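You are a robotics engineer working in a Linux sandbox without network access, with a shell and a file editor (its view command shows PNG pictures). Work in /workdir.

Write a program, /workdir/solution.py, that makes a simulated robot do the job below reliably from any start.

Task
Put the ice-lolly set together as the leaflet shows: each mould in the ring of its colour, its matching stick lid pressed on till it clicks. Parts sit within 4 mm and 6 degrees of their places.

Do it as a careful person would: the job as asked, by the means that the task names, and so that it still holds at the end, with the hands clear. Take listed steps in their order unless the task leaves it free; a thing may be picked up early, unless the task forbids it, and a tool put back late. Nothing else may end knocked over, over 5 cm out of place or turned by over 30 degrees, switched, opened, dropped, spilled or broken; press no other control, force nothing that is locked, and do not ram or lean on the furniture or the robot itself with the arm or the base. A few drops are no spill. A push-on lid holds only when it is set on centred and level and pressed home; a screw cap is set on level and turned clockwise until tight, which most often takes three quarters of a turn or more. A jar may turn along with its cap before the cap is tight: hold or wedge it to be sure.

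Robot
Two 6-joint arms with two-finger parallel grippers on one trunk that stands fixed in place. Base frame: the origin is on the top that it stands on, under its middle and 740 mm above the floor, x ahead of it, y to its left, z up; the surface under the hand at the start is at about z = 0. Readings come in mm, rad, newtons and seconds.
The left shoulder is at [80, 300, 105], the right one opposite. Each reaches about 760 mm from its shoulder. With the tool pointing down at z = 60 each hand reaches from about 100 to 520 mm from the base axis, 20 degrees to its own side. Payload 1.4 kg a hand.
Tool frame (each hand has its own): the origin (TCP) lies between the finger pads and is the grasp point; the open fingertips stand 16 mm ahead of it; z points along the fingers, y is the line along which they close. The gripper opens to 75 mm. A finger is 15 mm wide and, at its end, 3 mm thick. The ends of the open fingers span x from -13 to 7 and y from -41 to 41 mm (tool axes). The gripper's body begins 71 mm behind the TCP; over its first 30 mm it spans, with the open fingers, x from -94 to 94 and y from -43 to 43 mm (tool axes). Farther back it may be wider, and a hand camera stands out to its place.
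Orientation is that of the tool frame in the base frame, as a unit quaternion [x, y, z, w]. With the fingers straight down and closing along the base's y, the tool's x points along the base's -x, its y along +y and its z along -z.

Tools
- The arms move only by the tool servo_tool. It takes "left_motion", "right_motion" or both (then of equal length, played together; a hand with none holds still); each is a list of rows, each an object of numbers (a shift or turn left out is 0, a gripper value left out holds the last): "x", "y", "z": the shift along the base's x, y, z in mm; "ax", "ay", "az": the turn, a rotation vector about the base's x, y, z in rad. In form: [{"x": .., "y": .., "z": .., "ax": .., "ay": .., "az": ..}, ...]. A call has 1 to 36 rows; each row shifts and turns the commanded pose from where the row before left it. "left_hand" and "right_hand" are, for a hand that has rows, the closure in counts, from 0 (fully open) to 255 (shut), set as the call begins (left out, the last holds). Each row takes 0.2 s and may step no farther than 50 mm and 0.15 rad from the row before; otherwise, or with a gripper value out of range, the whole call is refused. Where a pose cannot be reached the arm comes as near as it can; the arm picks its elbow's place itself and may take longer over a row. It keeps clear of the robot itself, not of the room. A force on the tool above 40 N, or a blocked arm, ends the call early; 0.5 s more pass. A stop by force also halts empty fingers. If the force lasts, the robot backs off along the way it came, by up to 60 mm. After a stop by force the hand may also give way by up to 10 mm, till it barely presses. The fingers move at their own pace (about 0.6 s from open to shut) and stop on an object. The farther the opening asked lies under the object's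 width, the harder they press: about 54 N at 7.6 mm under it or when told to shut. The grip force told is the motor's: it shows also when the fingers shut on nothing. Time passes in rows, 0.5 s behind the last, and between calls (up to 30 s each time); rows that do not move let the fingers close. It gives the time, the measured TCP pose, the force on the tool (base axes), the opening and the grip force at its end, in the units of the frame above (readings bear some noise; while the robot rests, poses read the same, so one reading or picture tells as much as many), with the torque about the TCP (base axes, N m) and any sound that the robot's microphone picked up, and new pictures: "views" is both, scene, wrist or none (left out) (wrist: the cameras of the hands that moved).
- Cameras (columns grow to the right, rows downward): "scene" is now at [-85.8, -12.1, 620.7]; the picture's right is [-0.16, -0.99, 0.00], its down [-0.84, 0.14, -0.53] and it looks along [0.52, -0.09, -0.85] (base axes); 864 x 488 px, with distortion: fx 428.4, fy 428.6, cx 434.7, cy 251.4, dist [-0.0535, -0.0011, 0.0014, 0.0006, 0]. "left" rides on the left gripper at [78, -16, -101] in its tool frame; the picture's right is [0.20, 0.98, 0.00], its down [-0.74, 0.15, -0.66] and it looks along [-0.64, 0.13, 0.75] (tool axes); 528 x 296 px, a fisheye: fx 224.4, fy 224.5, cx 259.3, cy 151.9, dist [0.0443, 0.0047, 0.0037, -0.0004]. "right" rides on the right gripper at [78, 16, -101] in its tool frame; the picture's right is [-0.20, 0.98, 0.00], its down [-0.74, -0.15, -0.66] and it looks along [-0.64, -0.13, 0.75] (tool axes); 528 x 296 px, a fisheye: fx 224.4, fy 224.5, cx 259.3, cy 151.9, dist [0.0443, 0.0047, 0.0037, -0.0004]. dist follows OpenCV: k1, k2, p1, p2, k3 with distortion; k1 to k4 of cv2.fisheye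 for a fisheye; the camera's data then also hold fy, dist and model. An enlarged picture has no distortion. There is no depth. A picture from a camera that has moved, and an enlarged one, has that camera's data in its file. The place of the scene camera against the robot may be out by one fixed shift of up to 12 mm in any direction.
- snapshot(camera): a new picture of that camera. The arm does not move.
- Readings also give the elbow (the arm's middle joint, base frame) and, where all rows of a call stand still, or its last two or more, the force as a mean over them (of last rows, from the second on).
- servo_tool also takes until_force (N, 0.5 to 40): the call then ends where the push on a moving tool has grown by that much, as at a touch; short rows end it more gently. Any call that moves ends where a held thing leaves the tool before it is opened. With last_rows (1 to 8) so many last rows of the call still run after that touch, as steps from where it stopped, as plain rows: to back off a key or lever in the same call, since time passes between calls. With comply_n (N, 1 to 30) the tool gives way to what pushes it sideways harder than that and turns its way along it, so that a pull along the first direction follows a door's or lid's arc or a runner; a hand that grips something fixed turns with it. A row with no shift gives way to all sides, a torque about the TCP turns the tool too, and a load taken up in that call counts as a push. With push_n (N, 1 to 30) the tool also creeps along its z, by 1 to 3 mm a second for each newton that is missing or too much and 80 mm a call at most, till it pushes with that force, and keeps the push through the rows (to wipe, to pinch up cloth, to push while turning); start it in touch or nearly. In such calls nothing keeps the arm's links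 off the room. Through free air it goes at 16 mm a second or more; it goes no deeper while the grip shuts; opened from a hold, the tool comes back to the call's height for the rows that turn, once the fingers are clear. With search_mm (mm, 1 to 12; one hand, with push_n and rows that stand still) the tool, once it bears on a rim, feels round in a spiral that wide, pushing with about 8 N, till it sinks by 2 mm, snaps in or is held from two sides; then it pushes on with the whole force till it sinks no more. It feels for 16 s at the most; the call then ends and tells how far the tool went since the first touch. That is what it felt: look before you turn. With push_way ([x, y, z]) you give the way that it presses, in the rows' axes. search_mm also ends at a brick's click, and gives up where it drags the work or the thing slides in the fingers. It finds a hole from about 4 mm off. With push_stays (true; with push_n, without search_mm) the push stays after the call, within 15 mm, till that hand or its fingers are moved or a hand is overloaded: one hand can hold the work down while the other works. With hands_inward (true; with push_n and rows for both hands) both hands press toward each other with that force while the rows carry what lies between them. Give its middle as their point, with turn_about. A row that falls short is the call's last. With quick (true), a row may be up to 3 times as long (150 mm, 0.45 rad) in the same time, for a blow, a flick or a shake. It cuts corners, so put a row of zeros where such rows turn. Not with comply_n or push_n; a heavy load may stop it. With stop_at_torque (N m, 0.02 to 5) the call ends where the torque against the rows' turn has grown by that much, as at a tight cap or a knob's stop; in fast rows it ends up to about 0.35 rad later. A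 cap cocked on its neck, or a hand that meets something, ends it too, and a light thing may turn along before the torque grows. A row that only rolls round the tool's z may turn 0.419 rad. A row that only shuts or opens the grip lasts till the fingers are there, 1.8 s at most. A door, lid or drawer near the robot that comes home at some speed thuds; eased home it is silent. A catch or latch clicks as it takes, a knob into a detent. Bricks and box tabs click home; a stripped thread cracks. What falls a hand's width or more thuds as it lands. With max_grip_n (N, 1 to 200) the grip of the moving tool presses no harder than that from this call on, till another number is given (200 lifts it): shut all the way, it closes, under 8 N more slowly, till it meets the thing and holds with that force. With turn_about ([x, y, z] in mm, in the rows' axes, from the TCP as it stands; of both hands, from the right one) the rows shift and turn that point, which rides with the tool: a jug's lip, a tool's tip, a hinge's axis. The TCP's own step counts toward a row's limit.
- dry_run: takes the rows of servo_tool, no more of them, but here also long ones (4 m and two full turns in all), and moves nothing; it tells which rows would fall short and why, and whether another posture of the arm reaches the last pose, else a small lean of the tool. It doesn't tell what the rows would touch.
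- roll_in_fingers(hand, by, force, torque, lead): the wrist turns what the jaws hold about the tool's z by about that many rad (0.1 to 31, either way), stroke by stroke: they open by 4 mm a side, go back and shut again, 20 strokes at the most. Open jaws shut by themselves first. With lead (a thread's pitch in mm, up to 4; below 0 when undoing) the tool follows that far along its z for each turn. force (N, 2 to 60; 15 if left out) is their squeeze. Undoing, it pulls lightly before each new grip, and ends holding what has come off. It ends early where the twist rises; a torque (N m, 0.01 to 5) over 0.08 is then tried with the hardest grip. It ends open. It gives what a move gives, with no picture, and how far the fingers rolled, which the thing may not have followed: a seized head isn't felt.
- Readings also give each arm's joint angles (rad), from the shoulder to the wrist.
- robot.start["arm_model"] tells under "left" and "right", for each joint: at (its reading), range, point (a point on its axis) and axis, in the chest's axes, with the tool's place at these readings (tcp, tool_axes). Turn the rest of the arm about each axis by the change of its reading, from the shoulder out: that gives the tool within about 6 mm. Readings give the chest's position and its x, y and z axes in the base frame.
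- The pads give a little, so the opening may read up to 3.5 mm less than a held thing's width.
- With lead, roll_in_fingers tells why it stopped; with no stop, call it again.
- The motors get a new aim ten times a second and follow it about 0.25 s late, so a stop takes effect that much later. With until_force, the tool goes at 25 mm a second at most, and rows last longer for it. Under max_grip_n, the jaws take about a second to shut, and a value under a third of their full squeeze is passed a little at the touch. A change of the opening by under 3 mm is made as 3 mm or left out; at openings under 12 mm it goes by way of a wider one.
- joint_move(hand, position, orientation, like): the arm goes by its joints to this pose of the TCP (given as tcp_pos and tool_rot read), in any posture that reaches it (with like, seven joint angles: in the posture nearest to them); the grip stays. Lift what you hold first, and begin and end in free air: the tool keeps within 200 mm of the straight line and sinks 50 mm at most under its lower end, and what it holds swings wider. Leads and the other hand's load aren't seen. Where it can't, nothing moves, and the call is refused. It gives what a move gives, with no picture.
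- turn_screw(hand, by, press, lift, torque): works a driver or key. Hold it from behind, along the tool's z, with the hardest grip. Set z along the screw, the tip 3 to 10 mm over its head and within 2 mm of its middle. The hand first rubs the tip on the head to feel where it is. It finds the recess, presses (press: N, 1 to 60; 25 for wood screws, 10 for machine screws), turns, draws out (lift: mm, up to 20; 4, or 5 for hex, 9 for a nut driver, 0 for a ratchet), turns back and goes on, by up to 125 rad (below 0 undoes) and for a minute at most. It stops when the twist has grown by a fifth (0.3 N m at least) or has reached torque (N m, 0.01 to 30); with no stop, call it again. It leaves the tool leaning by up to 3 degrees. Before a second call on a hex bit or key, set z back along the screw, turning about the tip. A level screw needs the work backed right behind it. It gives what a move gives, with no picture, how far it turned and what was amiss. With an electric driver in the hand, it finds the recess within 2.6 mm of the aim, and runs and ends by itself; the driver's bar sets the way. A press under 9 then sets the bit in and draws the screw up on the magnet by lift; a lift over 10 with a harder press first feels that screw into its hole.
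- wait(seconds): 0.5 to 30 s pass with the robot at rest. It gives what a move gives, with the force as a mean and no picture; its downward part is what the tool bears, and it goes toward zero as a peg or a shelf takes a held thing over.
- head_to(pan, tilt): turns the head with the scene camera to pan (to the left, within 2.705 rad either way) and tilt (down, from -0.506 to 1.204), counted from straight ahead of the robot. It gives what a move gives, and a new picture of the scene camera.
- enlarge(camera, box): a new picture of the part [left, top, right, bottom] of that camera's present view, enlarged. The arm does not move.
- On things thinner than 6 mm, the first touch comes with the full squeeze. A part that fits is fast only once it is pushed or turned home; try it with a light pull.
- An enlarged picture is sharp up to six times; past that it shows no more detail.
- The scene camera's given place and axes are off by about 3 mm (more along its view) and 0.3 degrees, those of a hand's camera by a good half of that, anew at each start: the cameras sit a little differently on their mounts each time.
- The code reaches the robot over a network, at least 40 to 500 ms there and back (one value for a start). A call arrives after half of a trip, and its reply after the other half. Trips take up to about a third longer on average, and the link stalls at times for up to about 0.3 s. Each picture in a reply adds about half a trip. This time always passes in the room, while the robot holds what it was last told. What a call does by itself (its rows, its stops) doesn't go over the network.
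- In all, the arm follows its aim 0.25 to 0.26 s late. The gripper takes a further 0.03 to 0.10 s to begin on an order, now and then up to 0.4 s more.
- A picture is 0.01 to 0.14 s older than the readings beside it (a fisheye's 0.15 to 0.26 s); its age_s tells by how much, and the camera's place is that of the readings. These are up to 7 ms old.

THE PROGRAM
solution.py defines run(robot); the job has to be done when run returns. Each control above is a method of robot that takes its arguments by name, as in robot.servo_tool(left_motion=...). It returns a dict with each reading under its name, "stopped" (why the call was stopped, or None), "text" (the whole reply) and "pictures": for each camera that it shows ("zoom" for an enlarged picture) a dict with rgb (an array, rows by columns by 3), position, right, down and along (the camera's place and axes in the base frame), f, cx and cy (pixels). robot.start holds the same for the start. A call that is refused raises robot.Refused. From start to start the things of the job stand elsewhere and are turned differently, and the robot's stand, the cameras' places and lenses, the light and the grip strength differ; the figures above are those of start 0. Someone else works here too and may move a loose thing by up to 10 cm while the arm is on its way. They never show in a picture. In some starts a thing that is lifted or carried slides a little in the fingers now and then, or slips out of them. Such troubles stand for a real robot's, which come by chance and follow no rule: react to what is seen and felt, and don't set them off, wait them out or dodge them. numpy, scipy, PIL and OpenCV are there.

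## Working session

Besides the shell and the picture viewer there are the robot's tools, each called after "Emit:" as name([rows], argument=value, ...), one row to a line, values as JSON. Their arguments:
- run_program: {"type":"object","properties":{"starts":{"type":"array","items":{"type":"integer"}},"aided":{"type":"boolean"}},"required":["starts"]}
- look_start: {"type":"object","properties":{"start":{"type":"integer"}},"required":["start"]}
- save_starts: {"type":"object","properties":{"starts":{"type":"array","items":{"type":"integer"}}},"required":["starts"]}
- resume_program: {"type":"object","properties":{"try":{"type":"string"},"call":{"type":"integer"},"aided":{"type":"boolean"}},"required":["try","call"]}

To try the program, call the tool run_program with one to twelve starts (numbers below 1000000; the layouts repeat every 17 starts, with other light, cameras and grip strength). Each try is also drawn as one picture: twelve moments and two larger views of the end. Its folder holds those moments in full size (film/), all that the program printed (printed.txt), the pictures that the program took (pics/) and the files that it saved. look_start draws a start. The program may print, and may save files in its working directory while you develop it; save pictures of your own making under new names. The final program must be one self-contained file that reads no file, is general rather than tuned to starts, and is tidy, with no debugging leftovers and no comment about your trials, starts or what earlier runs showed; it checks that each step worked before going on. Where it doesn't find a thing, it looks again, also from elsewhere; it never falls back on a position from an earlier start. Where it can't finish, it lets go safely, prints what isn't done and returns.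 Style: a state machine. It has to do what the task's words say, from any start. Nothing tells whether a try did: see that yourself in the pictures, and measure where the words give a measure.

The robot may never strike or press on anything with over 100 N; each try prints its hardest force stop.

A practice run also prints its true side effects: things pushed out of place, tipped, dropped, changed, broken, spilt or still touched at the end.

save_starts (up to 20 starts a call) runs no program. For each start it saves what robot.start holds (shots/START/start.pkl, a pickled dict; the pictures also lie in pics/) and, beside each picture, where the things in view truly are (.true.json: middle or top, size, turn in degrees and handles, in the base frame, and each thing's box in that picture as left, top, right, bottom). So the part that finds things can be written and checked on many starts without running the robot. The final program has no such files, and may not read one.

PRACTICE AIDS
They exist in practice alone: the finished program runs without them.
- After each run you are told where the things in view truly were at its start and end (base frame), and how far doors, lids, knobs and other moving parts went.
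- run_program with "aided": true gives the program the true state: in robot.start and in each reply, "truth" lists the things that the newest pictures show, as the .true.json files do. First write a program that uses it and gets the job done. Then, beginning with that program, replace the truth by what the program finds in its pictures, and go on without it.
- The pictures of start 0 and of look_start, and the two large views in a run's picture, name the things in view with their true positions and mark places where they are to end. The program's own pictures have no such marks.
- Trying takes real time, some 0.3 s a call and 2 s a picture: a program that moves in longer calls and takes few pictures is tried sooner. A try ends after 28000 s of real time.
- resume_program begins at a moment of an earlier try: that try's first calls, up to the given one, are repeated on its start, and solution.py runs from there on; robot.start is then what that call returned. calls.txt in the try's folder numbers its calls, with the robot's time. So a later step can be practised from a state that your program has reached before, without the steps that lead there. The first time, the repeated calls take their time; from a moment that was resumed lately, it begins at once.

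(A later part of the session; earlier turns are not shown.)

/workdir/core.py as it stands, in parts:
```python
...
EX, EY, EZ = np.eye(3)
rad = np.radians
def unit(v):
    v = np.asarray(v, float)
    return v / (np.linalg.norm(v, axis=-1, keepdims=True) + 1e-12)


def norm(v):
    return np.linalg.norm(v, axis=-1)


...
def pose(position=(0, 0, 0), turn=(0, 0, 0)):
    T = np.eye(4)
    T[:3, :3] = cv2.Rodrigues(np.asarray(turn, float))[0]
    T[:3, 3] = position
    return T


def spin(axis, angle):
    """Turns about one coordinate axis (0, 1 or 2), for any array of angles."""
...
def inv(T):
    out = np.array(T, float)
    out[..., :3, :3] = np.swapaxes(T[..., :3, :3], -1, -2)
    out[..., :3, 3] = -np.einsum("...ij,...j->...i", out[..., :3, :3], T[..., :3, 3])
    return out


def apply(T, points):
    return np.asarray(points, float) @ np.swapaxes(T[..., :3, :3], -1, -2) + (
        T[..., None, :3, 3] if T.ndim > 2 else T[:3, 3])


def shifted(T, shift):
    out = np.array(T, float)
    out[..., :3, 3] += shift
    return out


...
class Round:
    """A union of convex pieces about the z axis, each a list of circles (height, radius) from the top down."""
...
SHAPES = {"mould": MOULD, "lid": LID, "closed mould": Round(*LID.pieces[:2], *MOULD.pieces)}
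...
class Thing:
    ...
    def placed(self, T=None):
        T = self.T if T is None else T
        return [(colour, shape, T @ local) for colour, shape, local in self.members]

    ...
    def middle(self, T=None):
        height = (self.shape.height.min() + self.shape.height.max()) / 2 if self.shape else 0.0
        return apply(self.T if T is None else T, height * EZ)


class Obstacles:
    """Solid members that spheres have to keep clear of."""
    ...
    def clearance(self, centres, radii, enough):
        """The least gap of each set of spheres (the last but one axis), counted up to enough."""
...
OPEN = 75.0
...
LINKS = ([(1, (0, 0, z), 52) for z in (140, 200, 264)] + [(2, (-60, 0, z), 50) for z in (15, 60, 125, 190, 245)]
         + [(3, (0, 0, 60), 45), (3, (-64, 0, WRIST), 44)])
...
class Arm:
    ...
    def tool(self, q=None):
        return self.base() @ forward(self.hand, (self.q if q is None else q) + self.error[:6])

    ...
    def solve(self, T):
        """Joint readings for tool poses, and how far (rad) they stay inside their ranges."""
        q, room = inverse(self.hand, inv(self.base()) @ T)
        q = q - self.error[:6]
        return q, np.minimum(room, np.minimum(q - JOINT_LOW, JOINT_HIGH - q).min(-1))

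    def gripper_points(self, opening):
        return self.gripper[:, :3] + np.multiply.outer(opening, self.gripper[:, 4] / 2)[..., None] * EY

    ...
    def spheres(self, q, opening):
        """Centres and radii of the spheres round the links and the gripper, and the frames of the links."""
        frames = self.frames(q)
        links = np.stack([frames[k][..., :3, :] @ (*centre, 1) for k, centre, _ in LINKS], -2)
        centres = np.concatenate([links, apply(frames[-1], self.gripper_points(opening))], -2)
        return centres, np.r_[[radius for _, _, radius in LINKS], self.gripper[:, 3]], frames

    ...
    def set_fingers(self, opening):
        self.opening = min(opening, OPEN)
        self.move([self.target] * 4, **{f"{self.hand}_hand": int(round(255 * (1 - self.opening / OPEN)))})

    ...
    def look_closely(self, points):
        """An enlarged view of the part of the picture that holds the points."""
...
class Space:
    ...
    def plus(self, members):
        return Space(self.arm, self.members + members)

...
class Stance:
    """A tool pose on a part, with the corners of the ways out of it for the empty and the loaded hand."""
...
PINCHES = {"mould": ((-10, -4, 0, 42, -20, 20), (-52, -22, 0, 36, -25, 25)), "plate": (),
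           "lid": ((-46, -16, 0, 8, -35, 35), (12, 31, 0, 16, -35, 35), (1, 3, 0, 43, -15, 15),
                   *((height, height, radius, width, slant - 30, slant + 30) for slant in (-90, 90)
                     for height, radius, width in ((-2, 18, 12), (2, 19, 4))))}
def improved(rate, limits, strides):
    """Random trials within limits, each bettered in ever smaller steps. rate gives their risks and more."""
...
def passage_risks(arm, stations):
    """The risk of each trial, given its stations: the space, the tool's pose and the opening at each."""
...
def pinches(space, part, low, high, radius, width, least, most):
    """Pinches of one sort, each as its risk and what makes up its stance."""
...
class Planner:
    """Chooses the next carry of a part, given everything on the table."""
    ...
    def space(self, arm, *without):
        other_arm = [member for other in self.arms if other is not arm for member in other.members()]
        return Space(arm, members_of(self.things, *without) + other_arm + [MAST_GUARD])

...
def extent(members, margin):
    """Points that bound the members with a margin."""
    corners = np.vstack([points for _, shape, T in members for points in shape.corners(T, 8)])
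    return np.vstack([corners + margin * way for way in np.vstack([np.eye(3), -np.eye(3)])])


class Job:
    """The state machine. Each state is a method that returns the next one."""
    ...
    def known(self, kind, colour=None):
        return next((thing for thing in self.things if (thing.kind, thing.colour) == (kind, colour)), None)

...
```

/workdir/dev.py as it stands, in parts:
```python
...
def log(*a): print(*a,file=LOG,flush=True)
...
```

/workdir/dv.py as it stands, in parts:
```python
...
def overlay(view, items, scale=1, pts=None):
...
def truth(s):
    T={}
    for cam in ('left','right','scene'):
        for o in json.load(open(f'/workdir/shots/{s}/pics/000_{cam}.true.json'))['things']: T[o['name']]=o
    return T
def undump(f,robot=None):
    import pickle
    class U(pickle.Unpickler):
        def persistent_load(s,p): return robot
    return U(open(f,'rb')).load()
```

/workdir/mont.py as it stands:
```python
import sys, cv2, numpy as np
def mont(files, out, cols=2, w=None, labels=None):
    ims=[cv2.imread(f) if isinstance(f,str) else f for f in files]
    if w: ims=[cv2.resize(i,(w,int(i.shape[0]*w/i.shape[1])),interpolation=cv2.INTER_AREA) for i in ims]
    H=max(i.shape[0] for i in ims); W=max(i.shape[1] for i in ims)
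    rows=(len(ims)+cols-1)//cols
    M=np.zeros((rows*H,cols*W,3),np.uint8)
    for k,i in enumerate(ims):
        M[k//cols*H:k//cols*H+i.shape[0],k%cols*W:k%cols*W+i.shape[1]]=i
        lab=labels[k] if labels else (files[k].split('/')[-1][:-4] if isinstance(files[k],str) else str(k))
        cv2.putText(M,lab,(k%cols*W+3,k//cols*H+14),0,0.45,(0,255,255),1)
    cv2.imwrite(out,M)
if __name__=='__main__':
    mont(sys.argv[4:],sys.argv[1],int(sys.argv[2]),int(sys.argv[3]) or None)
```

```bash
cd /workdir; cat lt.sh; grep -n "PLAN\|PRINT\|MOVED" runs/033_start13/log.txt | cut -c1-170 | tail -32
```

```text
#!/bin/bash
# lt.sh run start [width]: plans, troubles and results only (plain successes folded)
python3 - $@ <<'P'
import sys,re
L=[l.rstrip() for l in open(f'/workdir/runs/{sys.argv[1]}_start{sys.argv[2]}/log.txt')]
w=int(sys.argv[3]) if len(sys.argv)>3 else 130; call=0; out=[]
for l in L:
    m=re.match(r'> \w+ .*call (\d+)',l)
    if m: call=m.group(1)
    if re.search(r'PLAN|MOVED|^!!|VERIFIED|  rests|NOT CONF|found|Traceback|Error|^> (search|unload|give_up|let_go|inspect|rake|drag)',l):
        l=re.sub(r' ways .*','',l).replace('np.float64',''); l=re.sub(r'(\d)\.\d*',r'\1',l); l=re.sub(r'\[ +','[',l); l=re.sub(r' +',' ',l).replace("Trouble(","").strip()
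        if 'VERIFIED' in l and out and 'PLAN' in out[-1]:
            out[-1]='ok '+' '.join(out[-1].split()[2:4]); continue
        out.append(f'{call} {l}'[:w])
s='\n'.join(out); print(re.sub(r'(?m)^(ok .*)\n(?=ok )',r'\1; ',s))
P
32:PRINT calibrate: the left arm could not be calibrated
38:  PLAN blue mould [315.9 136.2  24. ] t73 left w42 lean 60 r0.4 to [162.2 100.8  85. ] t0 ways at [-4.3  0.  -4.5] z [-0.0, 0.23, -0.97] [[0, -12, 54]] [[0, 0, 30]] [[
71:  PLAN plate [ 235.9 -321.1   13.1] t0 right w8 lean 23 r0.3 to SEAT ways at [ 0. -0. 20.] z [0.06, 0.38, -0.92] [[-3, -21, 51]] [[0, 0, 34]] [[0, 0, 34]] [[-21, 1, 51
111:  PLAN yellow mould [276.7 425.   50.4] t0 left w42 lean 30 r0.1 to SEAT ways at [ 0.  0. -7.] z [0.18, 0.46, -0.87] [[-10, -25, 48]] [[0, 0, 50]] [[0, 0, 66]] [[-13,
148:  PLAN orange mould [500.   78.1  42.2] t0 left w42 lean 30 r0.2 to SEAT ways at [-0.  0. -7.] z [0.42, -0.26, -0.87] [[-23, 14, 48]] [[0, 0, 34]] [[0, 0, 66]] [[-19,
186:  PLAN red mould [254.7 342.1  50.4] t1 left w42 lean 30 r0.1 to SEAT ways at [ 0.  0. -7.] z [0.37, -0.34, -0.87] [[-20, 19, 48]] [[0, 0, 34]] [[0, 0, 66]] [[-23, 15
223:  PLAN purple mould [490.4 337.5  50.1] t0 left w42 lean 30 r0.1 to SEAT ways at [ 0.  0. -7.] z [0.5, -0.01, -0.87] [[-27, 0, 48]] [[0, 0, 34]] [[0, 0, 66]] [[-13, 2
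260:  PLAN blue mould [167.2 100.1  42.3] t6 right w42 lean 30 r0.2 to SEAT ways at [-0. -0. -7.] z [-0.02, 0.52, -0.85] [[1, -29, 47]] [[0, 0, 34]] [[0, 0, 66]] [[-20, -
296:  PLAN green mould [469.4 426.7  50.1] t0 left w42 lean 30 r0.1 to SEAT ways at [ 0.  0. -7.] z [0.35, 0.35, -0.87] [[-19, -19, 48]] [[0, 0, 50]] [[0, 0, 66]] [[-23, 
339:  PLAN orange lid [ 374.7 -185.4   31.2] t127 left w8 lean -75 r1.7 to [165.1 189.7  20.3] t71 ways at [ -7.5   4.3 -25.7] z [0.7, -0.5, -0.51] [[-22, 16, 48]] [[0, 0
372:  PLAN orange lid [160.2 183.   15. ] t71 left w16 lean 68 r1.0 to SEAT ways at [-4.  -2.3 23.9] z [-0.46, -0.09, -0.88] [[18, 3, 35]] [[0, 0, 30]] [[0, 0, 66]] [[-49
414:  PLAN red lid [ 493.7 -397.7   56. ] t0 right w16 lean 38 r0.4 to SEAT ways at [ 0.  0. 28.] z [0.58, -0.2, -0.79] [[-32, 11, 43]] [[0, 0, 66]] [[0, 0, 66]] [[-24, -
455:  PLAN purple lid [ 418.6 -392.3   56. ] t0 right w16 lean 45 r0.4 to [ 151.7 -507.5   20.3] t71 ways at [-2.5  2.5 25.5] z [0.5, -0.51, -0.7] [[-27, 28, 39]] [[0, 0,
492:  PLAN green lid [ 357.7 -391.7   32.1] t113 right w16 lean 105 r1.9 to [154.2 170.5  20.3] t71 ways at [-8.7 -0.  25.7] z [0.02, 0.13, -0.99] [[-1, -4, 55]] [[0, 0, 
529:  PLAN yellow lid [ 418.1 -324.5   34.3] t112 right w12 lean 81 r4.5 to PINCH ways at [ -6.2 -29.2  -0. ] z [0.91, 0.12, -0.39] [[-50, -6, 21]] [[0, 0, 0], [-52, -30,
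542:  MOVED yellow stick lid [420.0, -324.0, 32.0] -> [427.0, -329.0, 35.0] t 118 call 378
546:PRINT grasp: the right arm was stopped: stopped in row 4 (right hand): the held thing left the tool; the commanded pose is now the measured one
565:PRINT choose: no way to take the yellow lid
577:PRINT choose: no way to take the yellow lid
586:PRINT choose: no way to take the yellow lid
593:  PLAN purple lid [ 153.7 -504.8   17.6] t71 right w16 lean 30 r0.4 to SEAT ways at [-2.5 -0.  26.3] z [0.59, -0.27, -0.76] [[-33, 15, 42]] [[0, 0, 30]] [[0, 0, 66]] 
640:  PLAN blue lid [ 498.5 -104.2   24. ] t112 right w43 lean -67 r1.1 to [ 340.9 -275.7   28.3] t71 ways at [-4.6  0.   2.9] z [0.66, 0.26, -0.71] [[-36, -14, 39]] [[0,
665:  MOVED blue stick lid [339.0, -270.0, 31.0] -> [339.0, -289.0, 32.0] t 112 call 475
676:  PLAN blue lid [ 338.9 -289.4   32.2] t113 right w16 lean 75 r1.3 to [ 481.4 -502.5   20.3] t71 ways at [-8.7  0.  18.3] z [0.01, 0.61, -0.79] [[-1, -34, 43]] [[0, 0
711:  PLAN blue lid [ 485.5 -498.8   17.6] t70 right w16 lean 60 r0.7 to SEAT ways at [-3.1 -3.1 24.5] z [0.55, -0.38, -0.74] [[-30, 21, 41]] [[0, 0, 30]] [[0, 0, 66]] [[
755:  PLAN green lid [154.4 161.3  16.4] t71 left w16 lean 37 r0.4 to SEAT ways at [-3.  0. 26.] z [-0.23, -0.49, -0.84] [[13, 27, 46]] [[0, 0, 30]] [[0, 0, 66]] [[-28, 1
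803:PRINT not done: the yellow lid is not in its place
```

```bash
cd /workdir && sed -n '8,33p' runs/033_start13/log.txt | grep -v "^   #" | cut -c1-190; sed -n '529,564p' runs/033_start13/log.txt | cut -c1-230
```

```text
  fit2 learn left doubt 21 miss 8.3 marks +3 q [ 0.2 -0.5  1.9  1.3 -0.2 -0.8] err [-0.6  0.  -0.5 -2.4 -2.6  2.1] [-9.9 -4.8 -1.6]
  fit3 learn left doubt 13 miss 3.0 marks +4 q [ 0.3 -0.   1.7  1.3  0.   1.3] err [-0.8 -0.1 -0.5 -1.9 -2.8  1.8] [-9.2 -4.7 -1.7]
  fit4 learn left doubt 8 miss 1.7 marks +4 q [-0.6 -0.1  1.7  1.2 -0.6 -0.9] err [-0.5 -0.  -0.6 -1.9 -2.8  2.2] [-8.5 -6.4 -1.5]
  fit5 learn left doubt 7 miss inf marks +2 q [ 1.  -0.5  1.9  1.3  1.  -0.2] err [-0.6 -0.  -0.5 -2.  -2.8  2.2] [-8.6 -6.4 -1.5]
  fit6 learn left doubt 32 miss inf marks +2 q [ 0.4 -0.8  2.1  1.2  0.2  1.6] err [-0.4  0.1 -0.5 -2.  -2.8  2.2] [-8.7 -7.2 -0.8]
  fit7 learn left doubt 32 miss inf marks +2 q [-0.3 -0.8  2.4  0.6 -0.7  1.7] err [-0.5 -0.  -0.6 -1.9 -2.8  2.3] [-8.5 -6.8 -1.4]
  fit8 learn left doubt 32 miss 0.9 marks +4 q [-0.   0.1  1.5  1.3 -0.3 -1.2] err [-0.6  0.  -0.6 -1.9 -2.8  2.2] [-8.4 -6.2 -1.4]
  fit9 learn left doubt 19 miss inf marks +2 q [ 1.  -0.   1.5  1.4  0.7  1.7] err [-0.6  0.  -0.6 -1.9 -2.8  2.2] [-8.5 -6.3 -1.2]
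  fit10 learn left doubt 32 miss inf marks +2 q [-0.8 -0.6  2.2  1.4 -0.8  1.2] err [-0.5  0.  -0.5 -2.  -2.8  2.2] [-8.6 -6.8 -0.7]
  fit11 learn left doubt 32 miss inf marks +2 q [-0.2  0.6  1.1  1.  -0.8  1.3] err [-0.6  0.1 -0.5 -2.  -2.8  2.2] [-8.6 -6.5 -0.7]
  fit12 learn left doubt 32 miss 0.6 marks +4 q [-0.3 -0.3  2.1  1.2 -0.6  1.4] err [-0.6  0.  -0.5 -2.  -2.8  2.1] [-8.6 -6.3 -0.8]
!! calibrate Trouble('the left arm could not be calibrated')
PRINT calibrate: the left arm could not be calibrated
> recover  call 38
  PLAN yellow lid [ 418.1 -324.5   34.3] t112 right w12 lean 81 r4.5 to PINCH ways at [ -6.2 -29.2  -0. ] z [0.91, 0.12, -0.39] [[-50, -6, 21]] [[0, 0, 0], [-52, -30, 3], [-52, -30, 18]] cpu 10.1
> reach yellow lid call 369
   #370 t839.6 r set_fingers 4 {'right_hand': 193} off [ 1.6 -0.9 -2.1] 1.0d F [1.0, 0.6, 0.6] gap 18.5
   #371 t845.1 r sweep 24  off [ 0.7 -3.4  1. ] 0.9d F [0.8, 0.8, 0.8] gap 18.5
  fit112 learn right doubt 7 miss inf marks +1 q [-0.6 -0.6  3.  -0.4 -0.6  0.4] err [ 0.1 -0.1  0.5  2.4  0.2 -0.1] [12.1 -1.8  1.2]
   #drift [1.  0.  0.2]
  fit113 reach[0] yellow lid at [ 418.5 -332.1   29.5] t112.2 moved [ 2.  -0.3 -1.8] 0.5d n=199 share=0.90 | vs truth [ 2.2 -0.9  0.5] t112
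> approach yellow lid call 373
   #374 t849.5 r approach 14 {'until_force': 12} off [-2.  -2.  -2.5] 1.1d F [-0.1, 0.4, -0.6] gap 18.5
   #375 t850.5 r settle 2  off [-1.3  0.8 -2. ] 0.9d F [-2.4, 0.1, 0.9] gap 18.5
   #376 t851.6 r settle 2  off [-0.6 -0.9 -2.4] 0.4d F [-1.0, 0.3, 0.0] gap 18.5
   #377 t852.7 r settle 2  off [-0.3  0.6 -0.3] 0.2d F [-0.3, -0.9, -2.3] gap 18.4
> grasp yellow lid call 377
  MOVED yellow stick lid [420.0, -324.0, 32.0] -> [427.0, -329.0, 35.0] t 118 call 378
   #378 t854.3 r set_fingers 4 {'right_hand': 255} off [-0.   0.6  0.1] 0.3d F [-0.8, -1.0, -0.8] gap 2.0
   #379 t855.5 r grasp 19  off [ 47.1  27.2 -12. ] 1.7d F [1.3, -1.0, -0.6] gap 0.0 ** stopped in row 4 (right hand): the held thing left the tool; the commanded pose is now the measured one []
!! grasp Trouble('the right arm was stopped: stopped in row 4 (right hand): the held thing left the tool; the commanded pose is now the measured one')
PRINT grasp: the right arm was stopped: stopped in row 4 (right hand): the held thing left the tool; the commanded pose is now the measured one
> recover yellow lid call 379
> survey  call 379
   #380 t862.4 r sweep 31  off [ 2.4  0.6 -3.7] 0.9d F [-0.3, -0.1, -0.6] gap 0.0
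  found yellow lid [ 449.1 -355.6   25.7] t71 unsure
> choose  call 389
> inspect yellow lid call 389
   #390 t873.1 r sweep 24  off [ 2.  -1.1  1.6] 0.8d F [1.3, 0.5, 0.6] gap 0.0
  fit114 learn right doubt 7 miss inf marks +0 q [-0.7 -0.1  2.2  0.5 -1.  -1.1] err [ 0.1 -0.1  0.5  2.4  0.2 -0.1] [12.1 -1.8  1.2]
   #drift [ 0.8  0.  -0.2]
  found yellow lid [ 472.9 -325.7   25.9] t71 unsure
> choose  call 392
> inspect yellow lid call 392
   #393 t880.4 r sweep 27  off [-0.8 -0.4  0.1] 0.9d F [0.2, 0.1, 0.7] gap 0.0
  fit115 learn right doubt 7 miss inf marks +2 q [ 0.7 -0.1  2.2  0.5  0.9  0.5] err [ 0.2 -0.2  0.4  2.4  0.3 -0. ] [11.8 -1.6  0.2]
   #drift [ 0.5 -0.5 -0.5]
  found yellow lid [ 467.3 -329.5   23. ] t71
> choose  call 395
!! choose Trouble('no way to take the yellow lid')
```

```bash
cd /workdir && ls runs/033_start13/state_3[3-9]*; cat > t13d.py <<'EOF'
import sys,time; sys.path.insert(0,'/workdir')
from core import *; import core
from dv import undump
np.set_printoptions(precision=2,suppress=True,linewidth=200)
J=undump('runs/033_start13/state_369_choose.pkl',None); J.planner.grips=Planner(J.arms,J.things).grips
for t in J.things: t.shape=SHAPES.get(t.kind); t.members=Thing(t.kind,t.T,t.colour).members
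p=J.known('lid','yellow'); print(p.middle()); p.T=shifted(p.T,(418.3,-324,32)-p.middle())
for arm in J.arms:
  for sort in PINCHES['lid'][:3]:
    tr=sorted(pinches(J.planner.space(arm,p),p,*sort),key=lambda t:t[0]); x=tr[0]; q,room=arm.solve(x[2]); sp=x[1]
    if x[0]>40: continue
    c,r,fr=arm.spheres(q[None],x[4]); per=[(float(sp.plus(p.placed()).obstacles.clearance(c[:,k:k+1],r[k:k+1],15.)[0]),k) for k in range(len(r))]
    S=Stance(sp,p,p.T,*x[2:]); G=inv(p.T)@x[2]
    print(arm.hand,sort,np.array([t[0] for t in tr[:4]]),S.empty,S.loaded,'\n  z',x[2][:3,2],'x',x[2][:3,0],'y',x[2][:3,1],'in part: y',G[:3,1],'z',G[:3,2],'at',G[:3,3],'op %.0f room %.2f'%(x[4],room),'q',q,'\n ',[(round(g,1),arm.gripper[k-len(LINKS)].round().tolist() if k>=len(LINKS) else k) for g,k in sorted(per)[:5]])
EOF
python3 t13d.py
```

```text
runs/033_start13/state_344_choose.pkl
runs/033_start13/state_369_choose.pkl
runs/033_start13/state_379_recover.pkl
runs/033_start13/state_389_choose.pkl
runs/033_start13/state_38_recover.pkl
runs/033_start13/state_392_choose.pkl
runs/033_start13/state_395_choose.pkl
runs/033_start13/state_395_recover.pkl
[ 418.15 -324.55   34.28]
right (12, 31, 0, 16, -35, 35) [23.95 24.85 37.46 40.69] None None 
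  z [ 0.85 -0.12 -0.51] x [0.15 0.99 0.02] y [ 0.5  -0.09  0.86] in part: y [-0.79  0.51 -0.34] z [0.5  0.86 0.12] at [ -6.52 -11.14  19.34] op 22 room 0.14 q [-0.38 -0.05  2.91 -0.79 -0.21  1.47] 
  [(-0.0, [-8.0, -2.0, 14.0, 2.0, -1.0]), (0.0, [-3.0, -2.0, 14.0, 2.0, -1.0]), (0.1, [2.0, 6.0, -20.0, 6.0, 1.0]), (0.1, [1.0, -2.0, 14.0, 2.0, -1.0]), (0.2, [6.0, -2.0, 14.0, 2.0, -1.0])]
```

```bash
cd /workdir && cat e2.py | head -30; cat solution_stub.py; cat > t_rake2.py <<'EOF'
import sys,time; sys.path.insert(0,'/workdir')
from core import *; import core
from dv import undump
np.set_printoptions(precision=2,suppress=True,linewidth=200)
STROKE=40.0
def rakes(space, part, way):
    arm, around, body = space.arm, space.plus(part.placed()), Obstacles(part.placed())
    tips = arm.gripper[:, 2] > 10
    def rate(x, y, z, heading, lean, roll, across, dip):
        tools, opening = spin(2, heading) @ spin(1, lean) @ spin(2, roll), np.abs(across)
        tools = shifted(tools, part.middle() + np.c_[x, y, z] - 14 * tools[:, :3, 2] - across[:, None] / 2 * tools[:, :3, 1])
        low = shifted(tools, -dip[:, None] * EZ)
        risks = passage_risks(arm, [(around, shifted(tools, -back * tools[:, :3, 2]), opening) for back in (0, 9, 20, 40)]
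                              + [(space, shifted(low, share * STROKE * way), opening) for share in (0, 0.4, 1.0)])
        good = np.isfinite(risks)
        fingertips = apply(low[good], arm.gripper_points(opening[good])[:, tips])
        gaps = body.clearance(fingertips[:, None] + np.arange(0, 25, 3.0)[:, None, None] * way, 0.0, 60.0)
        risks[good] += 1.5 * np.maximum(gaps.min(-1) + 4, 0) + 1.5 * np.maximum(1 - gaps[:, 0], 0)
        return risks, tools, opening, dip
    limits = ((-55, 55), (-55, 55), (-20, 20), (-4, 4), (np.pi / 2, np.pi), (-4, 4), (-OPEN, OPEN), (0, 14))
    return list(improved(rate, limits, (3, 3, 2, 0.1, 0.06, 0.1, 5, 2)))
if __name__=='__main__':
  J=undump('runs/033_start13/state_369_choose.pkl',None); J.planner.grips=Planner(J.arms,J.things).grips
  for t in J.things: t.shape=SHAPES.get(t.kind); t.members=Thing(t.kind,t.T,t.colour).members
  p=J.known('lid','yellow'); p.T=shifted(p.T,(418.3,-324,32)-p.middle()); print(p.T[:3,3],p.T[:3,2])
  for arm in J.arms:
    for a in (135,180,225):
        way=spin(2,rad(a))[:3,0]; t=time.time()
        tr=sorted(rakes(J.planner.space(arm,p),p,way),key=lambda t:t[0]); r,T,op,dip=tr[0]
        tip=[apply(inv(p.T)@T,(0,s*op/2,14)) for s in (-1,1)]
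        print(arm.hand,a,np.array([t[0] for t in tr[:4]]),'z',T[:3,2],'x',T[:3,0],'op %.0f dip %.0f'%(op,dip),'tips',*tip,f'{time.time()-t:.1f}')
EOF
python3 t_rake2.py
```

```text
import sys; sys.path.insert(0,'/workdir')
import dev
from dev import *
def shots(J):
    arm=J.arms[1]; J.arm=arm; eye=J.planner.eye; sp=J.planner.space(arm); k=0
    q=RANDOM.uniform(JOINT_LOW+.1,JOINT_HIGH-.1,(300000,6)); T=arm.tool(q); mid=apply(T,np.array([[-40,0,-70.]]))[:,0]
    ok=(mid[:,2]>170)&(mid[:,2]<330)&(mid[:,0]>170)&(mid[:,0]<380)&(np.abs(mid[:,1]+80)<150); q,T,mid=q[ok],T[ok],mid[ok]
    ok=(sp.gaps(q,75.,40.)>=35)&(arm.solve(T)[1]>.05); q,T,mid=q[ok],T[ok],mid[ok]
    ray=unit(mid-eye)
    for axis,sign,opening in ((1,1,30.),(1,-1,30.),(0,1,30.),(0,-1,30.),(2,-1,30.)):
        c=sign*np.sum(T[:,:3,axis]*ray,1); i=c.argmax(); arm.set_fingers(opening); J.go(arm,q[i]); arm.settle(3.)
        cs,r,fr=arm.spheres(arm.q,opening); v=J.scene_close_up(extent([(None,Round([(1,1),(0,1)]),pose(p)) for p in cs[len(LINKS):]],25))
        pickle.dump(dict(T=v.T,focal=v.focal,centre=v.centre,image=v.image,tool=arm.tool(),q=arm.q,cs=cs,r=r,cos=c[i]),open(f'g{k}.pkl','wb')); k+=1
    return None
Job.shots=shots
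def run(robot): dev.run(robot,'030_start4/state_'+CALL+'_choose.pkl','shots')
CALL='37'
import sys
sys.path.insert(0,'/workdir')
import dev
def run(robot): dev.run(robot)
[ 416.62 -331.23   29.03] [-0.21 -0.9  -0.37]
left 135 [7.81 7.87 7.94 7.96] z [ 0.78 -0.59 -0.22] x [-0.58 -0.55 -0.6 ] op 48 dip 14 tips [-62.77 -30.27  17.22] [-16.89 -25.86   2.97] 1.7
left 180 [7.79 7.84 8.11 8.12] z [ 0.88 -0.47 -0.05] x [-0.46 -0.84 -0.28] op 72 dip 11 tips [-91.79 -24.17  -8.04] [-20.5  -22.17  -1.24] 1.5
left 225 [1.18 3.55 4.39 4.76] z [ 0.44 -0.83 -0.35] x [0.9  0.42 0.12] op 66 dip 0 tips [  9.11  -0.68 -19.57] [-56.23   7.92 -21.48] 1.6
right 135 [0.25 6.9  7.68 7.79] z [ 0.81  0.16 -0.56] x [ 0.11 -0.99 -0.12] op 74 dip 10 tips [-70.7   52.59  11.67] [-17.34  10.52  40.48] 2.1
right 180 [6.97 7.36 7.91 7.96] z [ 0.77 -0.42 -0.48] x [-0.3 -0.9  0.3] op 57 dip 13 tips [-54.53  13.38 -39.65] [-15.13 -16.67 -10.75] 2.1
right 225 [3.76 4.19 5.96 6.57] z [ 0.9   0.04 -0.43] x [-0.26  0.85 -0.46] op 73 dip 4 tips [  9.21 -11.35 -21.37] [-27.24   4.48 -82.76] 2.2
```

```bash
cd /workdir && cat > e3.py <<'EOF'
import sys; sys.path.insert(0,'/workdir')
import dev
from dev import *
_grasp=Job.grasp
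def shot(J,name):
    p=J.part; v=J.arm.look_closely(extent(p.placed(),6)); cv2.imwrite(name+'w.jpg',overlay(v,[(s,T) for c,s,T in p.placed()]))
    cs=apply(J.arm.tool(),J.arm.gripper_points(J.arm.opening)); tips=[(Round([(r,0.01),(r*.7,r*.7),(0,r),(-r*.7,r*.7),(-r,0.01)]),pose(c)) for c,r,z in zip(cs,J.arm.gripper[:,3],J.arm.gripper[:,2]) if z>10]
    cv2.imwrite(name+'w2.jpg',overlay(v,tips))
    log('TRUTH',J.robot.truth['yellow stick lid'])
def grasp(J):
    shot(J,'a'); J.arm.set_fingers(0); J.arm.opening=J.arm.gap; shot(J,'b'); return None
grasp.__name__='grasp'; Job.grasp=grasp
def run(robot): dev.run(robot,'033_start13/state_369_choose.pkl')
EOF
cat > solution.py <<'EOF'
import sys
sys.path.insert(0,'/workdir')
from e3 import run
EOF
```

```text
(no output)
```

Emit:
resume_program(try="033_start13", call=369, aided=true)

```text
start 13: the program ran to its end; ended at 856 s after 11 calls; force stops 0; side effects: none; picture: runs/034_start13/film.png
truly, at the start (base frame, mm): steel lolly stand middle [326.0, 43.0, 34.0], turned 178.0 degrees; white rack plate middle [235.0, -321.0, 25.0], turned -99.0 degrees; green lolly mould middle [468.0, 426.0, 51.0], turned 84.0 degrees; purple lolly mould middle [489.0, 337.0, 51.0], turned -72.0 degrees; orange lolly mould middle [499.0, 78.0, 43.0], turned -37.0 degrees; yellow lolly mould middle [276.0, 425.0, 51.0], turned 176.0 degrees; red lolly mould middle [254.0, 342.0, 51.0], turned -24.0 degrees; blue lolly mould middle [315.0, 136.0, 25.0], turned 127.0 degrees; blue stick lid middle [498.0, -104.0, 24.0], turned -131.0 degrees; yellow stick lid middle [418.0, -324.0, 32.0], turned -131.0 degrees; red stick lid middle [493.0, -397.0, 56.0], turned -94.0 degrees; orange stick lid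 middle [374.0, -185.0, 32.0], turned 92.0 degrees; green stick lid middle [357.0, -392.0, 32.0], turned -71.0 degrees; purple stick lid middle [418.0, -392.0, 56.0], turned -94.0 degrees; right mould board middle [377.0, -309.0, 32.0], turned -94.0 degrees; left mould board middle [375.0, 325.0, 22.0], turned -90.0 degrees
truly, at the end (base frame, mm): steel lolly stand middle [326.0, 43.0, 34.0], turned 178.0 degrees; white rack plate middle [325.0, 43.0, 67.0], turned 178.0 degrees; green lolly mould middle [390.0, 88.0, 55.0], turned 13.0 degrees; purple lolly mould middle [263.0, 91.0, 55.0], turned -148.0 degrees; orange lolly mould middle [322.0, -3.0, 55.0], turned -48.0 degrees; yellow lolly mould middle [261.0, -1.0, 55.0], turned 46.0 degrees; red lolly mould middle [389.0, -5.0, 55.0], turned -16.0 degrees; blue lolly mould middle [327.0, 89.0, 55.0], turned 20.0 degrees; blue stick lid middle [498.0, -104.0, 24.0], turned -131.0 degrees; yellow stick lid middle [472.0, -342.0, 25.0], turned -12.0 degrees; red stick lid middle [389.0, -5.0, 89.0], turned -34.0 degrees; orange stick lid middle [322.0, -2.0, 89.0], turned 168.0 degrees; green stick lid middle [153.0, 161.0, 17.0], turned -84.0 degrees; right mould board middle [378.0, -309.0, 32.0], turned -94.0 degrees
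calls 380 undone 4 carries 1 troubles 1 real 24s cpu 12s
```

```bash
cd /workdir/runs/034_start13 && cut -c1-200 log.txt | tail -22; python3 ../../mont.py ../../v/m.png 3 528 aw.jpg aw2.jpg bw.jpg
```

```text
> choose  call 369
  PLAN yellow lid [ 418.1 -324.5   34.3] t112 right w12 lean 80 r4.2 to PINCH ways at [ -5.4 -29.2   0.3] z [0.92, 0.13, -0.37] [[-51, -7, 20]] [[0, 0, 0], [-52, -31, 3], [-52, -31, 18]] cpu 11.0
> reach yellow lid call 369
   #370 t840.6 r set_fingers 4 {'right_hand': 189} off [ 1.6 -0.9 -2.1] 1.0d F [0.6, -0.4, 0.7] gap 19.4
   #371 t846.5 r sweep 26  off [-2.1 -2.  -2.1] 1.2d F [0.1, -0.1, 0.7] gap 19.4
  fit1 learn right doubt 7 miss inf marks +1 q [-0.6 -0.5  3.  -0.4 -0.7  0.4] err [ 0.1 -0.1  0.5  2.4  0.2 -0.1] [12.  -1.8  1. ]
   #drift [ 1.5 -0.3  0.3]
  fit2 reach[0] yellow lid at [ 418.8 -331.5   29.7] t112.2 moved [ 2.3  0.3 -1.6] 0.4d n=134 share=0.86 | vs truth [ 2.5 -0.3  0.7] t112
> approach yellow lid call 373
   #374 t851.0 r approach 14 {'until_force': 12} off [-1.8 -1.5 -2.3] 1.1d F [-2.2, 0.4, -0.2] gap 19.4
   #375 t852.0 r settle 2  off [-1.3  0.4 -2.4] 0.7d F [-1.4, -0.1, 0.5] gap 19.4
   #376 t853.1 r settle 2  off [-0.8 -0.2 -2.1] 0.6d F [-2.4, -0.1, 0.9] gap 19.4
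   #377 t854.2 r settle 2  off [-0.1  0.5 -0.8] 0.3d F [0.1, -1.5, -1.1] gap 19.4
   #drift [ 0.8 -0.1 -0.4]
TRUTH {'name': 'yellow stick lid', 'centre': [419.0, -324.0, 32.0], 'size': [43.0, 43.0, 88.0], 'yaw': -131.0, 'tilt': 112, 'foot_top_z': [-8.0, 72.0]}
  MOVED yellow stick lid [419.0, -324.0, 32.0] -> [472.0, -342.0, 25.0] t 71 call 379
   #379 t856.1 r set_fingers 4 {'right_hand': 255} off [ 1.2 -0.3  2.7] 0.5d F [-0.1, 0.3, -1.1] gap 0.0
   #drift [ 1.4 -0.3  0.2]
TRUTH {'name': 'yellow stick lid', 'centre': [473.0, -343.0, 25.0], 'size': [43.0, 43.0, 88.0], 'yaw': -12.0, 'tilt': 71, 'foot_top_z': [-13.0, 63.0]}
```

View /workdir/v/m.png

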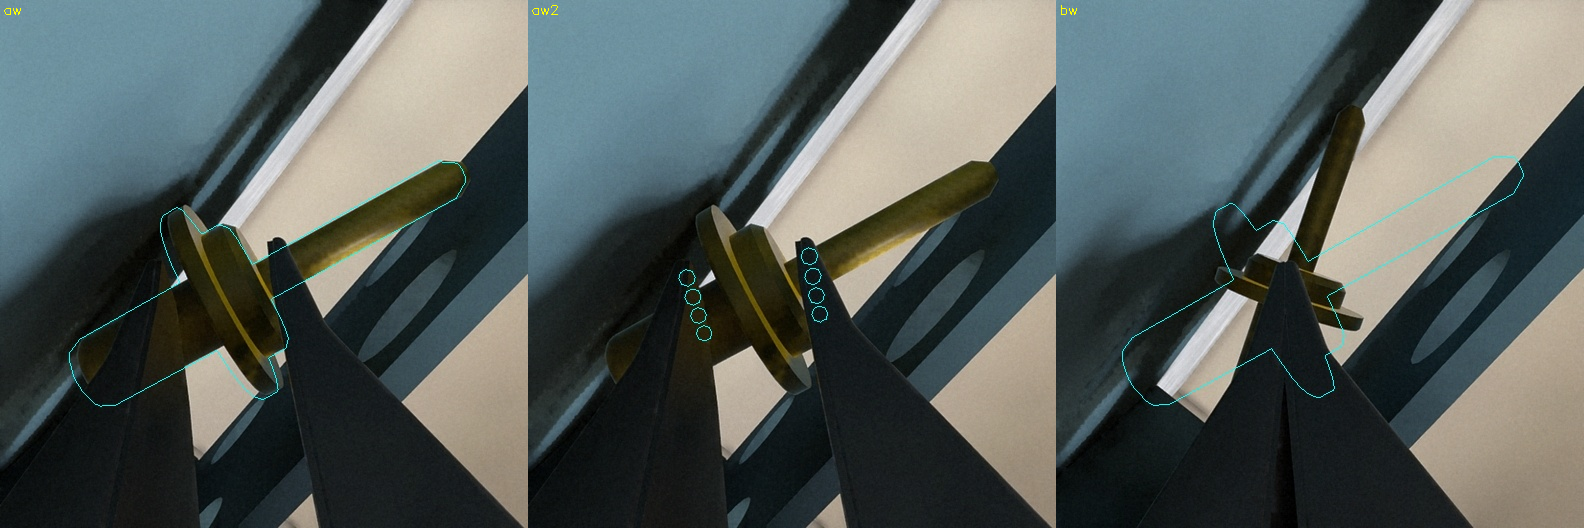

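```bash
cd /workdir && for f in runs/02[4-9]*/log.txt runs/03[0-3]*/log.txt; do grep -A25 "PINCH" $f | grep "PINCH\|^!!\|> carry" | sed -E 's/ ways at.*//' | cut -c1-110 | awk -v f=$f '/PINCH/{p=$0; getline n; print f, p, "=>", n}' | sed 's/runs.//; s/.log.txt//; s/  */ /g'; done | tail -14
cat > t_roll.py <<'EOF'
import sys,time; sys.path.insert(0,'/workdir')
from core import *; import core
from dv import undump
np.set_printoptions(precision=2,suppress=True,linewidth=200)
STROKE,DIP=40.0,9.0
def strokes(space, part, way, low, high, width):
    arm, around = space.arm, space.plus(part.placed())
    ends = arm.gripper[:, 2] > -25
    def rate(height, beyond, above, turn, pitch, roll, across):
        spot, opening = apply(part.T, height[:, None] * EZ), np.abs(across)
        tools = spin(2, np.arctan2(-way[1], -way[0]) + turn) @ spin(1, np.pi / 2 + pitch) @ spin(2, roll)
        tip = spot + beyond[:, None] * unit(tools[:, :3, 2] * (1, 1, 0)) + above[:, None] * EZ
        tools = shifted(tools, tip - 14 * tools[:, :3, 2] - across[:, None] / 2 * tools[:, :3, 1])
        risks = passage_risks(arm, [(around, tools @ pose(-back * EZ), opening) for back in (0, 10, 22, 40)]
                              + [(space, shifted(tools, share * STROKE * way - DIP * EZ), opening) for share in (0, 0.5, 1)])
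        gaps = norm(apply(shifted(tools, -DIP * EZ), arm.gripper_points(opening)[:, ends]) - spot[:, None]) - arm.gripper[ends, 3]
        return risks + np.maximum(gaps.min(1) - width / 2 + 4.5, 0) ** 2 + (8 / beyond) ** 2 + turn ** 2, tools, opening
    limits = ((low, high), (6, 22), (0, 25), (-0.8, 0.8), (0.2, 1.2), (-4, 4), (-OPEN, OPEN))
    return list(improved(rate, limits, (2, 2, 2, 0.1, 0.05, 0.1, 5)))
if __name__=='__main__':
  J=undump('runs/033_start13/state_369_choose.pkl',None); J.planner.grips=Planner(J.arms,J.things).grips
  for t in J.things: t.shape=SHAPES.get(t.kind); t.members=Thing(t.kind,t.T,t.colour).members
  p=J.known('lid','yellow'); p.T=T0=shifted(p.T,(418.3,-324,32)-p.middle())
  way=unit(np.cross(p.T[:3,2],EZ)); print(way)
  for dx in (0,0,5,10,20):
    p.T=shifted(T0,dx*EX)
    for arm in J.arms:
        t=time.time()
        tr=sorted(strokes(J.planner.space(arm,p),p,way,12,31,16),key=lambda t:t[0]); r,T,op=tr[0]
        tip=[apply(inv(p.T)@T,(0,s*op/2,14)) for s in (-1,1)]
        print(dx,arm.hand,np.array([t[0] for t in tr[:4]]),'z',T[:3,2],'x',T[:3,0],'op %.0f'%op,'tip',min(tip,key=norm),f'{time.time()-t:.1f}')
EOF
python3 t_roll.py
```

```text
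030_start12 PLAN purple mould [456.6 -52.1 19.9] t87 left w36 lean 115 r0.7 to PINCH => > carry purple mould call 184
030_start12 PLAN red lid [ 705.5 -522.3 24. ] t112 right w8 lean -64 r0.5 to PINCH => > carry red lid call 399
033_start0 PLAN yellow lid [ 557.5 -364.2 25.3] t113 right w43 lean 137 r0.7 to PINCH => > carry yellow lid call 332
033_start10 PLAN purple lid [ 510. -639.6 24.2] t112 right w8 lean -58 r0.3 to PINCH => > carry purple lid call 372
033_start13 PLAN yellow lid [ 418.1 -324.5 34.3] t112 right w12 lean 81 r4.5 to PINCH => !! grasp Trouble('the right arm was stopped: stopped in row 4 (right hand): the held thing left the tool; the 
[-0.97  0.23  0.  ]
0 left [113.19 120.24 120.46 120.59] z [ 0.58 -0.74 -0.35] x [0.81 0.58 0.11] op 49 tip [-16.56   5.75  11.77] 1.6
0 right [1.2  1.21 1.22 1.26] z [ 0.84 -0.1  -0.53] x [0.26 0.94 0.23] op 74 tip [-5.82 21.81 17.64] 2.7
0 left [ 89.53 119.41 120.65 120.8 ] z [ 0.9 -0.4 -0.2] x [-0.44 -0.86 -0.27] op 49 tip [-14.13   6.14  24.04] 1.6
0 right [1.16 1.17 1.22 1.24] z [ 0.8  -0.13 -0.58] x [0.34 0.9  0.27] op 68 tip [-8.39 15.4  25.64] 2.7
5 left [112.93 117.85 118.48 120.6 ] z [ 0.49 -0.8  -0.36] x [0.87 0.48 0.12] op 66 tip [-15.56   4.78  13.25] 1.6
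5 right [1.29 1.33 1.37 1.52] z [ 0.81 -0.21 -0.54] x [0.37 0.91 0.2 ] op 72 tip [-6.48 21.99 28.73] 2.8
10 left [ 93.34  95.47 122.67 123.76] z [ 0.9 -0.4 -0.2] x [-0.43 -0.88 -0.18] op 49 tip [-15.41   5.9   23.57] 1.5
10 right [1.49 1.53 1.59 1.71] z [ 0.87 -0.1  -0.48] x [0.21 0.96 0.19] op 66 tip [-9.88 14.8  21.2 ] 2.8
20 left [ 98.58 112.61 117.17 125.96] z [ 0.88 -0.42 -0.21] x [-0.44 -0.89 -0.1 ] op 39 tip [-15.98   5.88  23.53] 1.6
20 right [2.21 2.23 2.27 2.28] z [ 0.86  0.47 -0.2 ] x [ 0.38 -0.84 -0.38] op 65 tip [-11.17  10.8   15.89] 2.8
```

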